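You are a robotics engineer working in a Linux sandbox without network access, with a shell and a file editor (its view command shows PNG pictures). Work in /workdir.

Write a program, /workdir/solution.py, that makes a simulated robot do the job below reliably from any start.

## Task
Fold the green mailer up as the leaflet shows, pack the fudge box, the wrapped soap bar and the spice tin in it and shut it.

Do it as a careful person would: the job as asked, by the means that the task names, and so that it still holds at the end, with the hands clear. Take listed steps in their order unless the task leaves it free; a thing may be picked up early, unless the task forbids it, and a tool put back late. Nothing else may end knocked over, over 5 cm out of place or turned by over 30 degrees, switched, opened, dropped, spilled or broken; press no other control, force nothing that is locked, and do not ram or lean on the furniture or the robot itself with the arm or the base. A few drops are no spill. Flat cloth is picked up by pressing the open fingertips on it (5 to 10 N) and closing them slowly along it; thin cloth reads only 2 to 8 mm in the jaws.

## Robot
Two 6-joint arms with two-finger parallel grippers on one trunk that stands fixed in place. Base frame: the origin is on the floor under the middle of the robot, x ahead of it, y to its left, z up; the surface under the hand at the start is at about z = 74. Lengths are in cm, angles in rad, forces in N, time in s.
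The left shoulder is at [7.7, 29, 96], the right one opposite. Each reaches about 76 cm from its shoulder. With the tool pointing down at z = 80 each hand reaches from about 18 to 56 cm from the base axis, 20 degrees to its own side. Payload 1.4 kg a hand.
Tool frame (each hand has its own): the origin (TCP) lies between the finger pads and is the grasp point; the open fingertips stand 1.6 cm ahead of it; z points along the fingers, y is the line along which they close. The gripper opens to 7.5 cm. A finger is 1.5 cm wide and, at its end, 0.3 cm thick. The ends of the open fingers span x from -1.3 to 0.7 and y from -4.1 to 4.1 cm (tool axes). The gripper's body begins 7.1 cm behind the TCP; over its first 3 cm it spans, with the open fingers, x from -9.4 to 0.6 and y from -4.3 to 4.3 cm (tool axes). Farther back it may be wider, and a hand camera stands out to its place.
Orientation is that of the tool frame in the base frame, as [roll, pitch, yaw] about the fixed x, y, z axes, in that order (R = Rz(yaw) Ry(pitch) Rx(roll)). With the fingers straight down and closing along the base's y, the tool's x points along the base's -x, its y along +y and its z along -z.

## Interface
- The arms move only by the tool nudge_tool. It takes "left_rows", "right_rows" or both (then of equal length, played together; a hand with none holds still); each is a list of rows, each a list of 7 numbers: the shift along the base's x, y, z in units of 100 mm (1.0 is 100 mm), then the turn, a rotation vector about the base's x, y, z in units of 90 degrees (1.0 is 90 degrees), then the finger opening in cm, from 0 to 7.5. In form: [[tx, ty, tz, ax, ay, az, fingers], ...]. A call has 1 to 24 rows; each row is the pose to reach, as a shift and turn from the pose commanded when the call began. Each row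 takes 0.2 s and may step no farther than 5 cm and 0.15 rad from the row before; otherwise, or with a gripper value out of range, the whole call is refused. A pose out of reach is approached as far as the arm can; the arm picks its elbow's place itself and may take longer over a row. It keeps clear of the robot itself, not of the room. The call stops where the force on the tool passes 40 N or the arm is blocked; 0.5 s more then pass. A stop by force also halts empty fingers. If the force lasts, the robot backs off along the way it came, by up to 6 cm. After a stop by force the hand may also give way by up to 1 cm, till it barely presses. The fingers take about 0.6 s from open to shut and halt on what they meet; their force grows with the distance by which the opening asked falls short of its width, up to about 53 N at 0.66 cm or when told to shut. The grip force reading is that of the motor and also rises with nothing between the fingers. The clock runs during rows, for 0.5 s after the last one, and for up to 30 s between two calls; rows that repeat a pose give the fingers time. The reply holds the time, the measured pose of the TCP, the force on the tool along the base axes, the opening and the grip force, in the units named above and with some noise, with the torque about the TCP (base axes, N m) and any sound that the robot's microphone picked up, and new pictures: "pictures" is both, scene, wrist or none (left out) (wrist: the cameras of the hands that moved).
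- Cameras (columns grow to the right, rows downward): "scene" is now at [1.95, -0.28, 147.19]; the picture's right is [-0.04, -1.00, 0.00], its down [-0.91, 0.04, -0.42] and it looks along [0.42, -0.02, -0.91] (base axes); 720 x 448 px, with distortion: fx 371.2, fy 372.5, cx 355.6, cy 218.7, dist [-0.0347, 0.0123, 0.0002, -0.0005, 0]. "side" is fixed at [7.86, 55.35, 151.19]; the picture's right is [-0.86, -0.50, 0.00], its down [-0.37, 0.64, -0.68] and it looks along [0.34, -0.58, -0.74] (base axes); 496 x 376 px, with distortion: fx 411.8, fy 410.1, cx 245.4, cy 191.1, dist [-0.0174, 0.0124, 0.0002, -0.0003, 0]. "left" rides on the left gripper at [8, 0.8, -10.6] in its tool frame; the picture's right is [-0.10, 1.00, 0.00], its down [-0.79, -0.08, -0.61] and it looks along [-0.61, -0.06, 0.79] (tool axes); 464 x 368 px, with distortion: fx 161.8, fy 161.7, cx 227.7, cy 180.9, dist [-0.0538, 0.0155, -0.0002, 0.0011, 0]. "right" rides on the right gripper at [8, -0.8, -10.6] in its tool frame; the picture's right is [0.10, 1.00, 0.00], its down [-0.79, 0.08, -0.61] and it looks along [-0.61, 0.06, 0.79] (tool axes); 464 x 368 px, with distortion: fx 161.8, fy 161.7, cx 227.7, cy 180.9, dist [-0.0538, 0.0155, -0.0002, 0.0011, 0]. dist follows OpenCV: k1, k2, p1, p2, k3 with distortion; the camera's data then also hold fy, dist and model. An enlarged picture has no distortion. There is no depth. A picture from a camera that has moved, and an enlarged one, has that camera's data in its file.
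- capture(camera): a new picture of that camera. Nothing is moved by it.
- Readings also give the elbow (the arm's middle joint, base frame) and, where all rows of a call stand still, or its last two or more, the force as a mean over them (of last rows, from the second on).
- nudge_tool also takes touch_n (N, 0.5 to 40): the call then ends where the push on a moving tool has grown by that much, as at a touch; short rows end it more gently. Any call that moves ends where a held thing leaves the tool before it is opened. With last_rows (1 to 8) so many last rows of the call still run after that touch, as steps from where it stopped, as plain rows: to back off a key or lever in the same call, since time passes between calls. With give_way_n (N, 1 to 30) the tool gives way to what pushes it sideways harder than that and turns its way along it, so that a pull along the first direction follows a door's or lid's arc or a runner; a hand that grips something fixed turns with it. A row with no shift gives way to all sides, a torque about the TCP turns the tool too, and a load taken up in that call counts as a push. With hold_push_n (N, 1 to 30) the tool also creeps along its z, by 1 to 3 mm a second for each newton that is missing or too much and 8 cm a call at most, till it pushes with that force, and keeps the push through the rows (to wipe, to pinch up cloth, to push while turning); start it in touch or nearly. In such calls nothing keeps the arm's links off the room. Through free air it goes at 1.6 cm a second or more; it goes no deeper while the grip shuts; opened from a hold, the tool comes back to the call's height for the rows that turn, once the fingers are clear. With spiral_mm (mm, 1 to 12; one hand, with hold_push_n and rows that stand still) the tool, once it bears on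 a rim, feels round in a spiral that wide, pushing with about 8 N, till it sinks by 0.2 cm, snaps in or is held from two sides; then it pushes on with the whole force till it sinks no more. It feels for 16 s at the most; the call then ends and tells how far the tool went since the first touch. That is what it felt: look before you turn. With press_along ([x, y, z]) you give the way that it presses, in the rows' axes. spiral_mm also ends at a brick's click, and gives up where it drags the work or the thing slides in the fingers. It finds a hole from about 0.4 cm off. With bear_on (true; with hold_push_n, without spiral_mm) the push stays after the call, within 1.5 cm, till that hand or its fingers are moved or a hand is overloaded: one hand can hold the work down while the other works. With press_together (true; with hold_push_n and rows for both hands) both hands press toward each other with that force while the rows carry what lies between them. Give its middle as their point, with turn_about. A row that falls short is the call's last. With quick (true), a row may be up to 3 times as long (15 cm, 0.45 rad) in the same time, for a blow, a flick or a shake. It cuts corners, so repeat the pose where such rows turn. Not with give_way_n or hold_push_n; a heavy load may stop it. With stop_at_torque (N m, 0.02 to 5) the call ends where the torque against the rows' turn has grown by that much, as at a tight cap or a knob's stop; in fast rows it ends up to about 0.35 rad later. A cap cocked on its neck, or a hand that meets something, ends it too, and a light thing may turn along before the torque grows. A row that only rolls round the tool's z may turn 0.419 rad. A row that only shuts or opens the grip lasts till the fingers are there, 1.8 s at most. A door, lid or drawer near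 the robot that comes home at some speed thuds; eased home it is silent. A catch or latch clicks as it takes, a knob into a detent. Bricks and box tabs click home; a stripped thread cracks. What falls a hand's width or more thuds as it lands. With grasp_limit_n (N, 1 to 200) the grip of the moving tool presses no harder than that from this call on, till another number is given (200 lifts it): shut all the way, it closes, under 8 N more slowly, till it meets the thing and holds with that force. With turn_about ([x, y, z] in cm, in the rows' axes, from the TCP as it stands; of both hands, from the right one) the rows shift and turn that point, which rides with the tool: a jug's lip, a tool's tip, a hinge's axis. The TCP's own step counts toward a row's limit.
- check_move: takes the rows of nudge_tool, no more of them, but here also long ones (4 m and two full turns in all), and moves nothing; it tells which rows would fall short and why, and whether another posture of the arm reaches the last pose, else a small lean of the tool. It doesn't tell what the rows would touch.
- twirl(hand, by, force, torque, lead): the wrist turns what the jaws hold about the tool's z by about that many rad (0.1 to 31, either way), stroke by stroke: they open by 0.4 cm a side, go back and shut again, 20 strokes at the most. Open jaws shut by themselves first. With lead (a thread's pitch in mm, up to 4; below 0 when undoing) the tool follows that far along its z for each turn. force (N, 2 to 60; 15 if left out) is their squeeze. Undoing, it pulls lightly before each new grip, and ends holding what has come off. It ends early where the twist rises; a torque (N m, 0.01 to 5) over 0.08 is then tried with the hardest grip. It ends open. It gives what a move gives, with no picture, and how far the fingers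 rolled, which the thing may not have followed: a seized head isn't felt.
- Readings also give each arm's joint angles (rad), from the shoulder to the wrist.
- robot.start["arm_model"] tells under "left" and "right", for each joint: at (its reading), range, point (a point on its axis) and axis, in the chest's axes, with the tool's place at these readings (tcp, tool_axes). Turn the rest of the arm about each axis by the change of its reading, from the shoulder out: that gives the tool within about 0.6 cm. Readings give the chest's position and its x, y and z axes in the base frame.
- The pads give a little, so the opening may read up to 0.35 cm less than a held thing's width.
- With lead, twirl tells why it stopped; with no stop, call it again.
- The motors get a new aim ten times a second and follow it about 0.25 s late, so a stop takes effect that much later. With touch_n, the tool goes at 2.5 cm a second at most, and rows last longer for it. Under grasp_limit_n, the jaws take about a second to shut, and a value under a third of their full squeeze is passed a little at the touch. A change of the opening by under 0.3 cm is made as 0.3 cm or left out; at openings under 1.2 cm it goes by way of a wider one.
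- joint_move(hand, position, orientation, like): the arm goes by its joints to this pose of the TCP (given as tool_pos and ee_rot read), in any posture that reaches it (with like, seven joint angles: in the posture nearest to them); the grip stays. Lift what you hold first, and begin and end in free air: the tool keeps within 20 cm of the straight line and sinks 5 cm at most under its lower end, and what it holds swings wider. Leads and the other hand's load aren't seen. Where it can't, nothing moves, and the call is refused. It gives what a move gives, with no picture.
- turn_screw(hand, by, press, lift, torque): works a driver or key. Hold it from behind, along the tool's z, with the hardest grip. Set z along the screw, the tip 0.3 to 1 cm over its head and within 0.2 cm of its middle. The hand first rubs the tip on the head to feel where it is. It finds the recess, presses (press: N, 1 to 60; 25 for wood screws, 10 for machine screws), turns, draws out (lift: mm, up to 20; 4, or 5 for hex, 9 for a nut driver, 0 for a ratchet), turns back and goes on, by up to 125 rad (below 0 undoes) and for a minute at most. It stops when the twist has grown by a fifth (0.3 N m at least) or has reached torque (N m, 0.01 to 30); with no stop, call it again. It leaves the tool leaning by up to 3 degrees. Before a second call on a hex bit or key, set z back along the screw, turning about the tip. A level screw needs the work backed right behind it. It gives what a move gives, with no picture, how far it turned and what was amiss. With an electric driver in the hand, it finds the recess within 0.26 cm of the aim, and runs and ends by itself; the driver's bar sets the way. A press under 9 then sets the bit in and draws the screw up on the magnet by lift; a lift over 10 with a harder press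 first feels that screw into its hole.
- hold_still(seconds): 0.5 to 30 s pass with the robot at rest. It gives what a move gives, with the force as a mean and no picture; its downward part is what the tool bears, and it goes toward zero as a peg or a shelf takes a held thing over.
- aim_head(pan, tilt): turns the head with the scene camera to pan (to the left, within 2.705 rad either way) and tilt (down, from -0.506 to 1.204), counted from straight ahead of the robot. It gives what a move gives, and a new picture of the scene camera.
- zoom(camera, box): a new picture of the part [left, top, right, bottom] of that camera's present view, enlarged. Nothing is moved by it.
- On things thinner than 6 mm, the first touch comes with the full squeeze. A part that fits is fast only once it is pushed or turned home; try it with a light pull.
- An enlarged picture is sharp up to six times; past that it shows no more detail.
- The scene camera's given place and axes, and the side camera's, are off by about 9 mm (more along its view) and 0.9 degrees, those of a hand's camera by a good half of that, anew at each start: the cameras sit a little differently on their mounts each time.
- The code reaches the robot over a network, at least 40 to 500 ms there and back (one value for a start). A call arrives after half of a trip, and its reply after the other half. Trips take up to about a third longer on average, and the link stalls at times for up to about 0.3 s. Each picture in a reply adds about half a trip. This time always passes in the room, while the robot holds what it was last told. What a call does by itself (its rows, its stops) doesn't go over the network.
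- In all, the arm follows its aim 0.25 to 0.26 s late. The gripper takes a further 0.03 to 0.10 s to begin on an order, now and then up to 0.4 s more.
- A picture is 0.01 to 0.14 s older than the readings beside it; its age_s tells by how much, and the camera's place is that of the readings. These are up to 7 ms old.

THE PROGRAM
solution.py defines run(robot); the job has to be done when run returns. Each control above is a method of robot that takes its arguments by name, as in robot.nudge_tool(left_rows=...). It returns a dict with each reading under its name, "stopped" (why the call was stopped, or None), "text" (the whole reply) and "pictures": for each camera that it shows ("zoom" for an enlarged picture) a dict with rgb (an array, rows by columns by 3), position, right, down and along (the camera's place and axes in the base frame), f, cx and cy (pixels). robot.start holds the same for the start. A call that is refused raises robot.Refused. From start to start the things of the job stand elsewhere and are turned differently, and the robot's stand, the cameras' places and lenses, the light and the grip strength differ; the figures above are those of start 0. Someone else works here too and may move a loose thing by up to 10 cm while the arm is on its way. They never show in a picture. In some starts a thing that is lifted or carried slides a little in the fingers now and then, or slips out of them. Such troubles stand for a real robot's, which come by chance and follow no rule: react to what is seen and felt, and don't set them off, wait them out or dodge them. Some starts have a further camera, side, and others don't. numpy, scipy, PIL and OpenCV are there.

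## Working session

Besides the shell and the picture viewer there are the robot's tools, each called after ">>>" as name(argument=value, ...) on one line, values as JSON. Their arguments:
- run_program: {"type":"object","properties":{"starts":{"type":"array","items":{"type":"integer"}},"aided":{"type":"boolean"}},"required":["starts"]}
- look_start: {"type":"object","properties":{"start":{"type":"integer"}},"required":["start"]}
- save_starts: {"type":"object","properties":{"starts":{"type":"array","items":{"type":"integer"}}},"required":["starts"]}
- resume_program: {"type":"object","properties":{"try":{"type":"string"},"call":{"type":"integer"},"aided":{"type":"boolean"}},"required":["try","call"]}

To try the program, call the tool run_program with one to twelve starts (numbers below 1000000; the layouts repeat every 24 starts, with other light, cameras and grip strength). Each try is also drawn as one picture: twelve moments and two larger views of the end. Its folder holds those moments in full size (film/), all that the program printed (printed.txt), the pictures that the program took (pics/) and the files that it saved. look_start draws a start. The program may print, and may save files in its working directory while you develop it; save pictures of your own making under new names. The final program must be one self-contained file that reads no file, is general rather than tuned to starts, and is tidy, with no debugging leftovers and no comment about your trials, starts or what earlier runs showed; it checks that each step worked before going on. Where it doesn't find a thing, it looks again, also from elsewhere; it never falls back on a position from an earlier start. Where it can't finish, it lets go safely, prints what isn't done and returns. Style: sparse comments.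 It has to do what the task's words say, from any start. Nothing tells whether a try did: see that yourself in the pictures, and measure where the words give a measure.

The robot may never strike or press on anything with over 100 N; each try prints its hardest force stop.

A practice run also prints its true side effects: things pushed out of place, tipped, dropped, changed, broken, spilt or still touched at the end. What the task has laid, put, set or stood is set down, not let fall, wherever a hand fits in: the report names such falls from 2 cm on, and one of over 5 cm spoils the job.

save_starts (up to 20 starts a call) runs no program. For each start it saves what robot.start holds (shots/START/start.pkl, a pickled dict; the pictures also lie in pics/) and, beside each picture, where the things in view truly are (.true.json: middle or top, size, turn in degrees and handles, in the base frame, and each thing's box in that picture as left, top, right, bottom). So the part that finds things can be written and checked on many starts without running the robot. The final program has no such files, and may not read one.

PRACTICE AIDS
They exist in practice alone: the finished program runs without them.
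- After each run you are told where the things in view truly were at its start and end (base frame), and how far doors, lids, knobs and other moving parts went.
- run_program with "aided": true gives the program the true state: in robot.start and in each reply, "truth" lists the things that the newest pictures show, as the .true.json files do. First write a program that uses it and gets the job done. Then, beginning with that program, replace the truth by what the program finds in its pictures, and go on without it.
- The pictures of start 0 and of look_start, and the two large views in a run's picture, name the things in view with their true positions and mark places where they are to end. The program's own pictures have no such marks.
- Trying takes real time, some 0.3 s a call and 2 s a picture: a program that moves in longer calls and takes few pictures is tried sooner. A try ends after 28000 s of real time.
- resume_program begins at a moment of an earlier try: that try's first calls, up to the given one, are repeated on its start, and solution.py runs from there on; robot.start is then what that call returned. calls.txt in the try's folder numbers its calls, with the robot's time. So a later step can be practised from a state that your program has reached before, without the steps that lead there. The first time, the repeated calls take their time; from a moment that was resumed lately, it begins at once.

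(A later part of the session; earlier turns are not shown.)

```bash
cd /workdir && wc -l src/* && cat src/a_motion.py
```

```text
  328 src/a_motion.py
  165 src/b_model.py
  241 src/c_vision.py
  130 src/c_watch.py
  105 src/d_eyes.py
  174 src/e_poses.py
  665 src/f_job.py
 1808 total
"""Folds the green mailer, packs the fudge, the soap and the tin in it, and shuts it."""
import copy
import re
from contextlib import suppress

import cv2
import numpy as np
from scipy import ndimage
from scipy.optimize import least_squares
from scipy.spatial.transform import Rotation

HANDS = ("left", "right")
SIDE = {"left": -1, "right": 1}
OTHER = {"left": "right", "right": "left"}
TABLE = 74.0
rad, ramp, norm = np.radians, np.interp, np.linalg.norm


class Stopped(Exception):
    """A move was cut short."""


class Stuck(Exception):
    """A step could not be done."""


def vec(*values):
    return np.array(values, float)


def unit(v):
    return np.asarray(v, float) / norm(v)


def turned(vector):
    return cv2.Rodrigues(np.asarray(vector, float))[0]


def rotvec(R):
    return Rotation.from_matrix(R).as_rotvec()


def rot(axis, degrees):
    return turned(unit(axis) * rad(degrees))


def cos_sin(degrees):
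    return np.cos(rad(degrees)), np.sin(rad(degrees))


def frame(z, x):
    z = unit(z)
    x = unit(x - z * (x @ z))
    return np.stack([x, np.cross(z, x), z], 1)


def twist(point, axis):
    S = np.zeros((4, 4))
    S[:3, :3] = np.cross(np.eye(3), axis)
    S[:3, 3] = np.cross(point, axis)
    return S


def swings(twists, angles):
    a = np.asarray(angles)[..., None, None]
    return np.eye(4) + np.sin(a) * twists + (1 - np.cos(a)) * (twists @ twists)


def carried(T, points):
    return (T[..., :3, :3] @ points[..., None])[..., 0] + T[..., :3, 3]


X, Y, Z = np.eye(3)
TCP, TIP, PALM, CAMERA = vec(0, 0, 0), vec(0, 0, 1.6), vec(0.6, 0, -7.1), vec(8, 0, -11.7)


# ---------------------------------------------------------------- the arms

class Kinematics:
    JOINTS = [0, 1, 3, 4, 5, 6]

    def __init__(self, model, chest):
        self.at = np.array(model["at"])[self.JOINTS]
        self.low, self.high = np.array(model["range"])[self.JOINTS].T
        self.point = np.array(model["point"])[self.JOINTS] + chest
        self.axis = np.array([unit(model["axis"][i]) for i in self.JOINTS])
        self.tcp = np.array(model["tcp"]) + chest
        self.R = Rotation.from_matrix(np.array(model["tool_axes"]).T).as_matrix()
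        self.twists = np.array([twist(p, a) for p, a in zip(self.point, self.axis)])

    def corrected(self, offsets, shift, tilt):
        new, B, foot = copy.copy(self), turned([*tilt, 0]), self.point[0]
        new.at, new.axis, new.R = self.at - offsets, self.axis @ B.T, B @ self.R
        new.point, new.tcp = ((p - foot) @ B.T + foot + shift for p in (self.point, self.tcp))
        new.twists = np.array([twist(p, a) for p, a in zip(new.point, new.axis)])
        return new

    def links(self, q):
        T = swings(self.twists, q - self.at)
        for i in range(1, 6):
            T[..., i, :, :] = T[..., i - 1, :, :] @ T[..., i, :, :]
        return T

    def pose(self, q):
        T = self.links(q)[..., 5, :, :]
        return carried(T, self.tcp), T[..., :3, :3] @ self.R

    def jacobian(self, q, at=TCP):
        T = self.links(q)
        axes = (T[:, :3, :3] @ self.axis[..., None])[..., 0]
        return np.cross(axes, carried(T[5], self.tcp + self.R @ at) - carried(T, self.point)), axes

    def solve(self, p, R, q):
        low = np.maximum(self.low + 0.04, [-9, -9, 0.35, -9, -9, -9])
        for _ in range(50):
            pq, Rq = self.pose(q)
            miss = np.r_[p - pq, 20 * rotvec(R @ Rq.T)]
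            if norm(miss) < 3e-3:
                break
            levers, axes = self.jacobian(q)
            J = np.r_[levers.T, 20 * axes.T]
            step = J.T @ np.linalg.solve(J @ J.T + 0.5 * np.eye(6), miss)
            q = np.clip(q + step * min(1, 0.4 / (np.abs(step).max() + 1e-9)), low, self.high - 0.04)
        return q, norm(miss)

    def reach(self, goal):
        """The joint angles for a goal, sought from a middling posture, and by how much they miss it."""
        ahead = goal.p - 20 * goal.R[:, 2] - self.point[0]
        home = self.point[3] - self.point[0]
        pan = np.arctan2(np.cross(home, ahead) @ self.axis[0], home[:2] @ ahead[:2])
        seeds = [vec(self.at[0] + pan, 0.5, 1.7, 1.0, 1.57, roll) for roll in (0, -1.4, 1.4)]
        return min((self.solve(goal.p, goal.R, q) for q in seeds), key=lambda found: round(found[1], 2))

    def spheres(self, q, grip, load=0):
        """Balls that fill the hand, a load of that radius in it, and the forearm."""
        balls = [(0, 0, 0.5, load)] if load else []
        for z, back, thick in ((1.3, 0.9, 0.35), (0.2, 1.7, 0.5), (-1.2, 2.9, 0.75), (-2.6, 4.2, 1.1), (-4, 5.6, 1.6), (-5.6, 7.8, 2.3)):
            balls += [(x, side * (grip + thick) / 2, z, max(thick / 2, 0.4))
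                      for x in np.linspace(0.4 - back, 0.2, int(back / 1.7) + 2) for side in (-1, 1)]
        wide = max(5, grip / 2 + 2.7) - 1.5
        balls += [(x, y, -8.6, 1.7) for x in np.linspace(-8.1, -0.7, 5) for y in np.linspace(-wide, wide, 4)]
        balls += [(-4.4, 0, z, 3.2) for z in (-12, -14.5, -17)] + [(x, 0, -12.8, 0.9) for x in (0, 2, 4, 6)] + [(8.7, 0, -11.7, 2.5)]
        balls, T = np.array(balls), self.links(q)
        hand = (balls[:, :3] @ self.R.T + self.tcp) @ T[..., 5, :3, :3].swapaxes(-1, -2) + T[..., 5, None, :3, 3]
        mix = np.zeros((9, 6))
        mix[:6, 2], mix[:6, 3] = np.linspace(1, 0, 6), np.linspace(0, 1, 6)
        mix[6:, 3], mix[6:, 4], mix[6:, 5] = (0.5, 0, 0), (0.5, 1, 0), (0, 0, 1)
        motor = carried(T[..., 4:5, :, :], self.point[4] + 3.2 * self.axis[4] * np.sign(self.axis[4] @ (self.point[4] - self.point[5])))
        return np.concatenate([hand, mix @ carried(T, self.point), motor], -2), np.r_[balls[:, 3], [4.2] * 9, 3.6]


class Goal:
    """A pose of the TCP, a finger opening, and the force that the hand is to exert there."""

    def __init__(self, p, R, grip=None, force=(0, 0, 0), q=None):
        self.p, self.R, self.grip, self.force, self.q = np.asarray(p, float), R, grip, np.array(force, float), q

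    def shifted(self, by):
        return Goal(self.p + by, self.R, self.grip)

    def raised(self, by):
        return self.shifted(Z * by)

    def backed(self, by):
        return self.shifted(-self.R[:, 2] * by)

    def slack(self):
        return self.shifted(0)

    def pushing(self, force):
        return Goal(self.p, self.R, self.grip, self.force + force)

    def opened(self, grip):
        return Goal(self.p, self.R, grip, self.force)


class Arm:
    """Turns wanted poses into commands that allow for the joints' friction and softness."""
    FRICTION = vec(0.005, 0.017, 0.014, 0.018, 0.018, 0.015)
    STIFFNESS = vec(80, 80, 80, 10, 10, 10) * 100

    def __init__(self, hand, start):
        self.hand, self.contact = hand, TIP
        self.nominal = self.kin = Kinematics(start["arm_model"][hand], np.array(start["chest position"]))
        self.read(start)
        self.rebase()
        self.grip = 7.5

    def read(self, reply):
        h = self.hand
        self.reading = np.array(reply[h + "_tool_pos"], float), Rotation.from_euler("xyz", reply[h + "_ee_rot"]).as_matrix()
        self.joints, self.width = np.array(reply[h + "_joint angles"], float), reply[h + "_grip_width"]
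        self.q = self.nominal.solve(*self.reading, self.joints[Kinematics.JOINTS])[0]

    def rebase(self):
        self.sent, self.want, self.lead, self.force = self.reading, self.q, np.zeros(6), np.zeros(3)
        self.adrift = True

    def point(self, at=TIP):
        p, R = self.kin.pose(self.q)
        return p + R @ at

    @property
    def here(self):
        return Goal(*self.kin.pose(self.q), self.grip)

    @property
    def shortfall(self):
        p, R = self.kin.pose(self.want)
        return p + R @ TIP - self.point()

    @property
    def exerted(self):
        """The force that the fingertips exert, judged by how far they fall short."""
        levers = self.kin.jacobian(self.q, TIP)[0]
        return self.force + np.linalg.solve(levers.T / self.STIFFNESS @ levers, self.shortfall)

    def path(self, goal, speed):
        """Joint angles and forces, row by row, from the last command to the goal."""
        q, (p, R) = self.want, self.kin.pose(self.want)
        if goal.q is not None:
            probe = self.kin.pose(np.linspace(q, goal.q, 7))[0]
            n = int(max(norm(np.diff(probe, axis=0), axis=1).sum() / speed, np.abs(goal.q - q).max() / 0.1)) + 1
            qs = np.linspace(q, goal.q, n + 1)
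        else:
            turn = rotvec(goal.R @ R.T)
            n = int(max(norm(goal.p - p) / speed, norm(turn) / 0.08, norm(goal.force - self.force) / 4)) + 1
            qs = [q]
            for s in np.arange(1, n + 1) / n:
                qs.append(self.kin.solve(p + (goal.p - p) * s, turned(turn * s) @ R, qs[-1])[0])
        return np.c_[qs, np.linspace(self.force, goal.force, n + 1)]

    def command(self, q, force, grip):
        self.lead = np.clip(self.lead + (q - self.want) * 4, np.minimum(-self.FRICTION, self.lead),
                            np.maximum(self.FRICTION, self.lead))
        self.want, self.force, self.grip = q, force, grip
        aim = q + self.lead + self.kin.jacobian(q, self.contact)[0] @ force / self.STIFFNESS
        p, R = self.nominal.pose(np.clip(aim, self.kin.low + 0.01, self.kin.high - 0.01))
        x, _, z = p + R @ CAMERA
        return p + X * max(0, ramp(z, [94, 100], [19, 10]) - x), R, grip

    def correction(self):
        error = self.want - self.q
        held, way = self.nominal.solve(*self.sent, self.q)[0] - self.q, np.sign(error)
        self.lead = np.where(np.abs(error) > 0.002, way * np.clip(held * way, 0.85 * self.FRICTION, 0.05), held - error)
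        return self.command(self.want, self.force, self.grip)


class Body:
    def __init__(self, robot):
        self.robot, self.heard = robot, ""
        self.arm = {h: Arm(h, robot.start) for h in HANDS}

    def move(self, ways, speed=2.5, rest=0, **options):
        """Runs each hand through its goals; the hands reach their n-th goals together."""
        rows = {h: [] for h in ways}
        for i in range(max(map(len, ways.values()))):
            goals = {h: way[min(i, len(way) - 1)] for h, way in ways.items()}
            paths = {h: self.arm[h].path(goal, speed) for h, goal in goals.items()}
            n = max(map(len, paths.values())) - 1
            for h, path in paths.items():
                arm, grip = self.arm[h], goals[h].grip
                grips = np.linspace(arm.grip, arm.grip if grip is None else grip, n + 1)
                states = np.array([ramp(np.linspace(0, len(path) - 1, n + 1), range(len(path)), c) for c in path.T]).T
                rows[h] += [arm.command(state[:6], state[6:], g) for state, g in zip(states[1:], grips[1:])]
        self.play({h: seq + seq[-1:] * rest for h, seq in rows.items()}, **options)

    def settle(self, *hands):
        for _ in range(2):
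            off = [h for h in hands if norm(self.arm[h].shortfall) > 0.15]
            self.play({h: [self.arm[h].correction()] * 2 for h in off})

    def anchor(self, h):
        """A stop leaves the commanded pose only roughly known; a move by joints sets it outright."""
        arm, (p, R) = self.arm[h], self.arm[h].sent
        try:
            arm.read(self.robot.joint_move(hand=h, position=p.tolist(), like=arm.joints.tolist(),
                                           orientation=Rotation.from_matrix(R).as_euler("xyz").tolist()))
            arm.adrift = False
        except self.robot.Refused:
            pass

    def fingers(self, grips, rest=3, **options):
        for h, grip in grips.items():
            self.arm[h].grip = grip
        self.play({h: [self.arm[h].sent + (grip,)] * rest for h, grip in grips.items()}, **options)

    def play(self, rows, carrying=False, **options):
        """Plays rows of commanded poses. Unless the hand is carrying, card that leaves the fingers is no loss."""
        self.heard = ""
        while any(rows.values()):
            rows, args = self.shortened(rows), dict(options)
            for h, seq in rows.items():
                p0, R0 = self.arm[h].sent
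                args[h + "_rows"] = [[*map(float, (p - p0) / 10), *map(float, rotvec(R @ R0.T) / (np.pi / 2)), float(grip)]
                                     for p, R, grip in seq[:24]]
                self.arm[h].sent = seq[:24][-1][:2]
            reply = self.robot.nudge_tool(**args)
            self.heard += reply["text"]
            for arm in self.arm.values():
                arm.read(reply)
            played, lost = 24, re.search(r"stopped in row (\d+).*left the tool", reply["text"])
            short = [h for h in rows if h + " hand out of reach" in reply["text"]]
            if lost and not carrying:
                played, count = int(lost.group(1)) - 1, max(map(len, rows.values()))
                for h, arm in self.arm.items():
                    rows.setdefault(h, [arm.sent + (arm.grip,)] * count)
                    arm.sent, arm.adrift = arm.reading, True
            elif reply["stopped"] or short:
                for h in HANDS if reply["stopped"] else short:
                    self.arm[h].rebase()
                raise Stopped(reply["stopped"] or "out of reach")
            rows = {h: seq[played:] for h, seq in rows.items()}

    def shortened(self, rows):
        """The same rows, with more put in wherever a step would be too long."""
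        out, last = {h: [] for h in rows}, {h: self.arm[h].sent for h in rows}
        for step in zip(*rows.values()):
            step = dict(zip(rows, step))
            turn = {h: rotvec(step[h][1] @ last[h][1].T) for h in rows}
            n = 1 + int(max(max(norm(step[h][0] - last[h][0]) / 4.8, norm(turn[h]) / 0.145) for h in rows))
            for h, (p, R, grip) in step.items():
                p0, R0 = last[h]
                out[h] += [(p0 + (p - p0) * s, turned(turn[h] * s) @ R0, grip) for s in np.arange(1, n + 1) / n]
                last[h] = (p, R)
        return out
```

```bash
cd /workdir && cat src/b_model.py src/c_vision.py
```

```text
# ---------------------------------------------------------------- the mailer
# Its axes: u along it to the right, v toward the lid, z up. Each panel has its parent, a point and
# the direction of its crease, and its outline on the flat blank. The base's own fold is how far it
# rocks back under the lid's weight.

def blank_panels():
    def mirrored(half):
        return half + [(-u, v) for u, v in half[::-1]]

    notch = [(1.05 * np.cos(a), -11.8 + 1.05 * np.sin(a)) for a in rad([72, 36, 0])]
    panels = {
        "base": (None, (0, 5.65), (-1, 0), mirrored([(9.8, -5.65), (9.8, 5.65)])),
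        "front": ("base", (0, -5.65), (-1, 0), mirrored(notch + [(9.5, -11.8), (9.5, -5.65)])),
        "back": ("base", (0, 5.65), (1, 0), mirrored([(9.5, 5.65), (9.5, 11.75)])),
        "lid": ("back", (0, 11.75), (1, 0), mirrored([(8.73, 11.75), (8.73, 22.8)])),
        "flap": ("lid", (0, 22.8), (1, 0), mirrored([(8.26, 22.8), (8.26, 26.2), (7.9, 27.25), (7.2, 27.95), (6.2, 28.3)])),
    }
    ear = [(9.5, 6.1), (14.3, 6.1), (14.76, 6.55), (14.76, 9.98), (12.25, 11.4), (9.5, 11.62)]
    wing = [(8.73, 11.95), (10.15, 12.5), (11.25, 13.2), (12.35, 14.35), (13.3, 15.7), (13.93, 16.85), (13.93, 20.28), (8.73, 22.17)]
    for h, s in SIDE.items():
        for name, parent, outline in (
                ("outer", "base", [(9.8, -5.8), (15.93, -5.8), (15.93, 5.8), (9.8, 5.8)]),
                ("top", h + " outer", [(15.93, -5.42), (16.57, -5.42), (16.57, 5.42), (15.93, 5.42)]),
                ("inner", h + " top", [(16.57, -5.39), (22.56, -5.07), (22.56, 5.07), (16.57, 5.39)]),
                ("front ear", "front", [(u, -v) for u, v in ear[::-1]]), ("back ear", "back", ear), ("wing", "lid", wing)):
            panels[h + " " + name] = (parent, (s * outline[0][0], 0), (0, -s), [(s * u, v) for u, v in outline[::s]])
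    return panels


CARD = 0.3
PANELS = blank_panels()
NAMES = list(PANELS)
PARENTS = [NAMES.index(p[0] or "base") for p in PANELS.values()]
HINGES = np.array([twist(vec(*p[1], 0), vec(*p[2], 0)) for p in PANELS.values()])
OUTLINES = [np.array(p[3]) for p in PANELS.values()]
SIDE_PARTS = ("outer", "top", "inner", "front ear", "back ear")


def panel_map():
    """Which panel covers each millimetre of the blank (-1: none)."""
    cells = np.full((640, 640), -1, np.int16)
    for i, outline in enumerate(OUTLINES):
        cv2.fillPoly(cells, [np.round((outline[:, ::-1] + 32) * 80).astype(np.int32)], i, shift=3)
    return cells


PANEL_MAP = panel_map()


def panel_at(uv):
    cell = np.clip(uv * 10 + 320.5, 0, 639).astype(int)
    return PANEL_MAP[cell[..., 0], cell[..., 1]]


def placements(states):
    """The panels' frames for states of x, y, turn and the creases' folds (cm and degrees)."""
    T = swings(HINGES, rad(states[..., 3:]))
    T[..., 0, :, :] = swings(twist(TCP, Z), rad(states[..., 2] - 90)) @ T[..., 0, :, :]
    T[..., 0, :2, 3] += states[..., :2]
    T[..., 0, 2, 3] += TABLE + CARD / 2
    for i in range(1, len(NAMES)):
        T[..., i, :, :] = T[..., PARENTS[i], :, :] @ T[..., i, :, :]
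    return T


class Mailer:
    """Where the mailer lies, and how far each crease is folded."""

    def __init__(self, state):
        self.state = np.r_[state, np.zeros(len(NAMES) + 3 - len(state))]
        self.x, self.y, self.turn = self.state[:3]
        self.origin, self.R = vec(self.x, self.y, TABLE), rot(Z, self.turn - 90)

    def __getitem__(self, crease):
        return self.state[NAMES.index(crease) + 3]

    def roll(self, h):
        return self[h + " top"] + self[h + " inner"]

    @property
    def latched(self):
        return [h for h in HANDS if self[h + " outer"] > 78 and self.roll(h) > 160]

    def folded(self, folds):
        return Mailer(np.r_[self.state[:3], [folds.get(name, self[name]) for name in NAMES]])

    def at(self, x, y, turn=0):
        return Mailer(np.r_[x, y, turn, self.state[3:]])

    def pitched(self, degrees, lift):
        """Tipped over its back crease, or for a negative angle over its front crease."""
        new, pivot, R = copy.copy(self), Y * np.copysign(5.65, degrees), rot(X, -degrees)
        new.origin, new.R = self.point(pivot - R @ pivot + Z * lift), self.R @ R
        return new

    def point(self, local):
        return self.origin + local @ self.R.T

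    def local(self, point, hand="right"):
        return (point - self.origin) @ self.R * vec(SIDE[hand], 1, 1)

    def surface(self):
        uv = np.mgrid[-23:23:0.6, -12:29:0.6].reshape(2, -1).T
        panel = panel_at(uv)
        return carried(placements(self.state)[panel], np.c_[uv, np.zeros(len(uv))])[panel >= 0]

    def goal(self, hand, point, z, x, grip=None, force=(0, 0, 0), at=TIP):
        """Brings the tool's point `at` to a point. It is given for the right hand; the left gets the mirror image."""
        mirror = vec(SIDE[hand], 1, 1)
        R = self.R @ frame(mirror * z, mirror * x)
        return Goal(self.point(mirror * point) - R @ (at * vec(1, SIDE[hand], 1)), R, grip, self.R @ (mirror * force))


# ---------------------------------------------------------------- ways through free air

class Room:
    """Distances to the table, the robot's front, some points and some balls."""
    CORNER, CELLS = vec(8, -64, TABLE), (80, 128, 44)

    def __init__(self, points, balls=((), ())):
        free = np.ones(self.CELLS, bool)
        cells = np.round(points - self.CORNER).astype(int)
        free[tuple(cells[((cells >= 0) & (cells < self.CELLS)).all(1)].T)] = False
        for centre, radius in zip(*balls):
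            low, high = (np.clip(centre - self.CORNER + way * radius + 0.5, 0, self.CELLS).astype(int) for way in (-1, 1))
            block = tuple(map(slice, low, high))
            free[block] &= norm(np.moveaxis(np.mgrid[block], 0, -1) + self.CORNER - centre, axis=-1) > radius
        self.distance = ndimage.distance_transform_edt(free).astype(np.float32) - 0.2

    def clearance(self, points):
        cells = np.clip(points - self.CORNER + 0.5, 0, np.array(self.CELLS) - 1).astype(int)
        front = np.maximum(points[..., 0] - 14.5, points[..., 2] - 90)
        beyond = np.maximum(points[..., 2] - TABLE - self.CELLS[2], 0)
        return np.minimum(self.distance[cells[..., 0], cells[..., 1], cells[..., 2]] + beyond,
                          np.minimum(points[..., 2] - TABLE + 0.7, front))

    def route(self, arm, goal, load=0):
        """Goals that take the arm to a goal: straight by its joints if that is clear, else by two postures on the way."""
        kin, grip = arm.kin, arm.grip if goal.grip is None else goal.grip
        start, end = arm.want, kin.reach(goal)[0]
        blend = np.array([ramp(np.linspace(0, 3, 37), range(4), row) for row in np.eye(4)]).T

        def costs(vias):
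            nodes = np.concatenate([np.tile(start, (len(vias), 1, 1)), vias, np.tile(end, (len(vias), 1, 1))], 1)
            points, radii = kin.spheres(blend @ nodes, grip, load)
            danger = np.maximum(2.4 + 0.3 * radii - (self.clearance(points) - radii), 0).max(-1) ** 3
            steps = norm(np.diff(points[:, :, ::6], axis=1), axis=-1).max(-1)
            return steps.sum(-1), (steps * 2 * (danger[:, 1:] + danger[:, :-1])).sum(-1)

        best = np.linspace(start, end, 4)[1:3]
        if costs(best[None])[1][0] < 6:
            return [Goal(goal.p, goal.R, grip, q=end)]
        outward = -Y * SIDE[arm.hand]
        near = [[q] + [kin.solve(p + shift, R, q)[0] for shift in
                       (-7 * R[:, 2], 9 * Z, 10 * outward + 4 * Z, 6 * Z - 7 * X, 16 * outward + 10 * Z - 5 * X)]
                for q in (start, end) for p, R in [kin.pose(q)]]
        vias = np.array([best] + [[a, b] for a in near[0] for b in near[1]])
        noise, low = np.random.default_rng(0), np.maximum(kin.low + 0.06, [-9, -9, 0.5, -9, -9, -9])
        for spread in np.geomspace(0.25, 0.04, 9):
            kept = vias[np.argsort(sum(costs(vias)))[:4]]
            changes = noise.normal(size=(10, 4, 2, 6)) * (noise.random((10, 4, 2, 6)) < 0.5) * vec(0.5, 0.6, 0.7, 1, 1, 1.5)
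            vias = np.r_[kept, np.clip(kept + spread * changes, low, kin.high - 0.06).reshape(-1, 2, 6)]
        return [Goal(*kin.pose(q), grip, q=q) for q in (*vias[np.argmin(sum(costs(vias)))], end)]


# ---------------------------------------------------------------- pictures

def edge_samples(step=0.7):
    """Points along the panels' outlines: the panel, the place, the direction, the kind of edge, and its crease."""
    rings = list(enumerate(OUTLINES))
    rings += [(0, vec(u, v) + vec((-0.22, 1), (0.22, 1), (0.22, -1), (-0.22, -1))) for u in (-9.17, 9.17) for v in (-2.95, 2.95)]
    found = []
    for panel, ring in rings:
        for a, b in zip(ring, np.roll(ring, -1, 0)):
            along, count = unit(b - a), max(1, round(norm(b - a) / step))
            for point in a + (b - a) * (np.arange(count)[:, None] + 0.5) / count:
                beyond = panel_at(point + vec(along[1], -along[0]) * vec(0.15, 0.5, 0.9)[:, None])
                kind = "cut" if beyond[0] in (-1, panel) else "crease"
                found.append((panel, [*point, 0], [*along, 0], "rim" if (beyond < 0).all() else kind, max(panel, beyond[0])))
    return map(np.array, zip(*found))


EDGE_PANEL, EDGE_POINT, EDGE_ALONG, EDGE_KIND, EDGE_CREASE = edge_samples()


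def nudged(pose, change):
    return pose[0] + pose[1] @ change[:3], pose[1] @ turned(change[3:])


class View:
    def __init__(self, picture, pose, balls=((), ())):
        self.pose, self.dist = pose, picture.get("dist")
        self.focus, self.centre = vec(picture["f"], picture.get("fy", picture["f"])), vec(picture["cx"], picture["cy"])
        self.image = cv2.GaussianBlur(picture["rgb"].astype(np.float32), (0, 0), 0.8)
        self.size = np.array(self.image.shape[1::-1])
        self.hidden = np.zeros(self.image.shape[:2], np.uint8)
        for centre, radius in zip(*balls):
            self.hide(centre, radius)

    def hide(self, centre, radius):
        toward = centre - self.pose[0]
        if toward @ self.pose[1][:, 2] > radius:
            ring = frame(toward, self.pose[1][:, 0])[:, :2] @ np.array(cos_sin(np.arange(0, 360, 30)))
            cv2.fillPoly(self.hidden, [self.pixels(centre + ring.T * radius).astype(np.int32)], 1)

    def pixels(self, points, pose=None):
        p, R = pose or self.pose
        seen = (points - p) @ R
        x, y = (seen[..., i] / np.maximum(seen[..., 2], 0.5) for i in (0, 1))
        if self.dist is not None:
            k1, k2, p1, p2 = self.dist[:4]
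            r = np.minimum(x * x + y * y, 4)
            gain = 1 + k1 * r + k2 * r * r
            x, y = x * gain + 2 * p1 * x * y + p2 * (r + 2 * x * x), y * gain + 2 * p2 * x * y + p1 * (r + 2 * y * y)
        return np.stack([x, y], -1) * self.focus + self.centre

    def sample(self, image, pixels):
        return cv2.remap(image, pixels.astype(np.float32), None, cv2.INTER_LINEAR, borderMode=cv2.BORDER_REPLICATE)

    def cells(self, pixels):
        return tuple(np.moveaxis(np.clip(pixels + 0.5, 0, self.size - 1).astype(int), -1, 0)[::-1])

    def shows(self, pixels):
        return ((pixels > 3) & (pixels < self.size - 4)).all(-1) & (self.hidden[self.cells(pixels)] == 0)

    def from_above(self, grid, height):
        """The logarithms of the colours at a grid of places at that height, and where they are in view."""
        pixels = self.pixels(np.dstack([grid, np.full(grid.shape[:2], TABLE + height)]))
        return np.log(self.sample(self.image, pixels) + 4), self.shows(pixels)

    def rim(self, points, along, pose, reach):
        """Where green gives way to another colour near these points of an outline."""
        at = self.pixels(points, pose)
        way = self.pixels(points + 0.05 * along, pose) - at
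        way /= norm(way, axis=1, keepdims=True) + 1e-9
        out, steps = way[:, ::-1] * (-1, 1), np.arange(-reach - 2, reach + 2.1, 0.5)
        line = at[:, None] + out[:, None] * steps[:, None]
        colour = sum(self.sample(self.image, line + way[:, None] * k) for k in (-1, 0, 1)) / 3 + 3
        excess, green = colour[..., 1] - colour[..., 0], np.log(colour[..., 1] / colour[..., 0])
        fall = excess[:, 2:-4] - excess[:, 4:-2]
        score = fall * (green[:, :-6] > 0.2) * (green[:, 6:] < 0.15) * np.exp(-(steps[3:-3] / reach) ** 2)
        i, k = np.arange(len(at)), np.clip(score.argmax(1), 1, score.shape[1] - 2)
        before, peak, after = (fall[i, k + j] for j in (-1, 0, 1))
        offset = steps[k + 3] + 0.5 * np.clip(0.5 * (before - after) / np.minimum(before - 2 * peak + after, -1e-3), -1, 1)
        found = at + out * offset[:, None]
        return (score[i, k] > 2) & self.shows(found) & ((points - pose[0]) @ pose[1][:, 2] > 3), found, out

    def resect(self, blank, pose, reaches, doubt):
        """The camera's pose as the flat blank's outline tells it, and the weight that this has."""
        points = blank.point(EDGE_POINT[EDGE_KIND == "rim"] + Z * CARD)
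        along, change = EDGE_ALONG[EDGE_KIND == "rim"] @ blank.R.T, np.zeros(6)
        for reach in reaches:
            good, found, out = self.rim(points, along, nudged(pose, change), reach)

            def misses(c):
                return np.r_[((self.pixels(points[good], nudged(pose, c)) - found[good]) * out[good]).sum(1), 0.3 * c / doubt]

            fit = least_squares(misses, change, loss="cauchy", f_scale=max(0.5, reach / 5), x_scale=doubt, max_nfev=12)
            change = fit.x
        if (np.abs(fit.fun) < 0.5).sum() < max(60, 0.7 * good.sum()):
            return None
        spread = np.linalg.inv(fit.jac.T @ fit.jac) * 0.5 ** 2 + np.diag(np.repeat([0.06, 0.002], 3) ** 2)
        return nudged(pose, change), np.linalg.cholesky(np.linalg.inv(spread)).T


CELL = 0.25
GRID = np.moveaxis(np.mgrid[10:90:CELL, -62:62:CELL], 0, -1)


def silhouette(view, mailer):
    """What the mailer covers of the table's grid, as this view sees it."""
    cover, eye = np.zeros(GRID.shape[:2], np.uint8), view.pose[0]
    for T, outline in zip(placements(mailer.state), OUTLINES):
        corners = carried(T, np.c_[outline, np.zeros(len(outline))]) - eye
        ground = (eye + corners * (TABLE + CARD - eye[2]) / corners[:, 2:])[:, :2]
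        cv2.fillPoly(cover, [np.round((ground - GRID[0, 0])[:, ::-1] / CELL * 8).astype(np.int32)], 1, shift=3)
    return cover


def locate(view, mailer, turns):
    """Shifts and turns the mailer to where its silhouette covers the green best."""
    colour, shown = view.from_above(GRID, CARD)
    green = (np.clip((colour[..., 1] - colour[..., 0] - 0.17) * 10, -1, 1) * shown).astype(np.float32)[::2, ::2]
    best = (-np.inf, mailer)
    for turn in turns:
        trial = mailer.at(42, 0, mailer.turn + turn)
        cover = silhouette(view, trial)[::2, ::2].astype(np.float32)
        kernel = (1.5 * cover - 0.5 * cv2.dilate(cover, np.ones((7, 7))))[:140, 54:194]
        match = cv2.filter2D(green, -1, kernel, anchor=(70, 64), borderType=cv2.BORDER_CONSTANT)
        i, j = np.unravel_index(match.argmax(), match.shape)
        best = max(best, (match[i, j] / cover.sum(), trial.at(*GRID[2 * i, 2 * j], trial.turn)), key=lambda b: b[0])
    return best


def table_edge(view, mailer):
    """How far ahead the bare top begins."""
    colour, shown = view.from_above(GRID, 0)
    warm = colour[..., 0] - colour[..., 2]
    bare = shown & (np.abs(GRID[..., 1]) < 42) & (cv2.dilate(silhouette(view, mailer), np.ones((9, 9))) == 0)
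    wood = np.median(warm[bare & (np.abs(GRID[..., 0] - mailer.x + 2) < 6)])
    share = ((warm > 0.68 * wood) & bare).sum(1) / np.maximum(bare.sum(1), 1)
    rise = np.convolve(share, np.repeat([1, -1], 12), "same")
    return GRID[np.argmax(rise * (GRID[:, 0, 0] > 13) * (GRID[:, 0, 0] < mailer.x)), 0, 0] + 0.5


def clutter(view, mailer):
    """Points that fill what stands about: the leaflet, known by its green drawings, and large yellowish things."""
    colour, shown = view.from_above(GRID, 0)
    red, blue = (cv2.blur(colour[..., i] - colour[..., 1], (5, 5)) for i in (0, 2))
    rest = shown & (GRID[..., 0] > mailer.x - 8) & (cv2.dilate(silhouette(view, mailer), np.ones((13, 13))) == 0)
    yellow = -blue - red - np.median((-blue - red)[rest & (np.abs(GRID[..., 1]) < 30)])
    points = [np.zeros((0, 3))]
    for mask, close, least, grow, height in ((red < -0.2, 41, 10, 3, 26), (yellow > 0.12, 13, 60, 0.5, 9)):
        mask = cv2.morphologyEx((mask & rest).astype(np.uint8), cv2.MORPH_OPEN, np.ones((5, 5)))
        count, labels = cv2.connectedComponents(cv2.morphologyEx(mask, cv2.MORPH_CLOSE, np.ones((close, close))))
        for part in (labels == i for i in range(1, count)):
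            if (part & (mask > 0)).sum() * CELL ** 2 > least:
                hull = cv2.fillConvexPoly(np.zeros_like(mask), cv2.convexHull(cv2.findNonZero(part.astype(np.uint8))), 1)
                foot = GRID[::4, ::4][ndimage.distance_transform_edt(hull == 0)[::4, ::4] * CELL <= grow]
                points += [np.c_[foot, np.full(len(foot), TABLE + z)] for z in range(height + 1)]
    return np.concatenate(points)


# ---------------------------------------------------------------- the goods
# They are of two kinds: the tin, and the blocks (the fudge box and the soap bar), which are nearly of a size.

HEIGHT, HALF_SIZES = 2, {"tin": [(2.5, 2.5)], "block": [(3.75, 2.25), (3.42, 2.2)]}


def good_outline(half):
    """Points along the four sides of a good's top and of its foot, from its middle, and their outward directions."""
    along, circular = np.linspace(-0.88, 0.88, 8), half[0] == half[1]
    out = np.dstack(cos_sin(np.arange(4)[:, None] * 90 + 45 * along * circular))
    ring = (out if circular else out + out[..., ::-1] * along[:, None]) * half
    return (np.array([np.dstack([ring, np.full((4, 8), z / 2)]) for z in (HEIGHT, -HEIGHT)]),
            np.array([np.dstack([out, np.zeros((4, 8))])] * 2))


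class Good:
    def __init__(self, kind, half, centre, axes, support=1.0):
        self.kind, self.half, self.centre, self.axes, self.support = kind, half, centre, axes, support

    def surface(self):
        points = np.array([good_outline(self.half)[0] * (s, s, 1) for s in (1, 0.6, 0.2)])
        return self.centre + points.reshape(-1, 3) @ self.axes.T

    def overlaps(self, other):
        return norm((self.surface() - other.centre)[:, :2], axis=1).min() < 1.9


class Outlines:
    """Holds the outlines of goods against the crisp edges of a picture; shadows and wood grain are softer."""
    WAYS = 12

    def __init__(self, view):
        self.view, logs = view, np.log(view.image + 8)
        self.red = np.clip(5 * (logs @ vec(1, -1.8, 0.8)) - 1, 0, 1)
        logs -= cv2.GaussianBlur(logs, (0, 0), 3)
        dx, dy = (cv2.Sobel(logs, cv2.CV_32F, *order) / 8 for order in ((1, 0), (0, 1)))
        grain = cv2.medianBlur(np.uint8(np.minimum(norm(np.dstack([dx, dy]), axis=-1) * 2000, 255)), 41) / 2000
        ways = [map(float, cos_sin(180 * k / self.WAYS)) for k in range(self.WAYS)]
        across = np.array([norm(dy * c - dx * s, axis=-1) - norm(dx * c + dy * s, axis=-1) for c, s in ways])
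        strength = (np.maximum(across, 0) / (2.5 * grain + 0.004)) ** 1.5
        self.marks = np.float32(strength / (1 + strength))
        self.spread = np.array([cv2.GaussianBlur(cv2.dilate(mark, np.ones((5, 5))), (0, 0), 1) for mark in self.marks])

    def scores(self, half, centres, axes, marks, every=1):
        """A good must show an edge on each of its sides, and the tin is helped by its red lid."""
        view, (local, out) = self.view, (part[:, :, every // 2::every] for part in good_outline(half))
        turn = axes.swapaxes(-1, -2)[..., None, None, :, :]
        points, way, out = centres[:, None, None, None] + local @ turn, np.cross(Z, out) @ turn, out @ turn
        at = view.pixels(points)
        way = view.pixels(points + 0.1 * way) - at
        ways = np.round(np.arctan2(way[..., 1], way[..., 0]) * self.WAYS / np.pi).astype(int) % self.WAYS
        seen = (local[..., 2] > 0) | (((view.pose[0] - points) * out).sum(-1) > 0)
        found = np.where(view.shows(at), marks[(ways, *view.cells(at))], 0.25) * seen
        red = self.red[view.cells(0.6 * at[:, 0] + 0.4 * at[:, 0].mean((1, 2), keepdims=True))].mean((1, 2))
        return ((found.sum((1, 2, 3)) / seen.sum((1, 2, 3)) + found.max(1).mean(-1).min(1)) / 2
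                + red * (0.25 if half[0] == half[1] else -0.25))

    def fitted(self, good, slides, pivot, reach=2):
        """Shifts a good along two directions and turns it about a third, till it fits best."""
        centre, axes = good.centre, good.axes
        for step, count, marks in ((0.3, reach, self.spread), (0.12, 2, self.marks), (0.05, 1, self.marks)):
            moves = np.mgrid[(slice(-count, count + 1),) * 3].reshape(3, -1).T * step
            centres, turns = centre + moves[:, :2] @ slides, Rotation.from_rotvec(moves[:, 2:] * pivot / 4).as_matrix() @ axes
            scores = self.scores(good.half, centres, turns, marks) - 0.01 * (moves ** 2).sum(1)
            centre, axes = centres[scores.argmax()], turns[scores.argmax()]
        return Good(good.kind, good.half, centre, axes, scores.max())

    def find(self, kind, places, floor=0.0, least=0.36):
        """What fits well among these places, the best first."""
        centres = np.c_[places, np.full(len(places), TABLE + floor + HEIGHT / 2)]
        centres, halves = centres[self.view.shows(self.view.pixels(centres))], HALF_SIZES[kind]
        turns, fits, goods = [rot(Z, turn) for turn in range(0, 1 if kind == "tin" else 180, 12)], [], []
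        scores = np.array([self.scores(np.mean(halves, 0), centres, axes, self.spread, 2) for axes in turns])
        while len(fits) < 24 and scores.max(initial=0) > least:
            k, i = np.unravel_index(scores.argmax(), scores.shape)
            fits += [self.fitted(Good(kind, half, centres[i], turns[k]), np.array([X, Y]), Z) for half in halves]
            scores[:, norm(centres - centres[i], axis=1) < 1.6] = 0
        for good in sorted(fits, key=lambda good: -good.support):
            if good.support > least and not any(good.overlaps(other) for other in goods):
                goods.append(good)
        return goods
```

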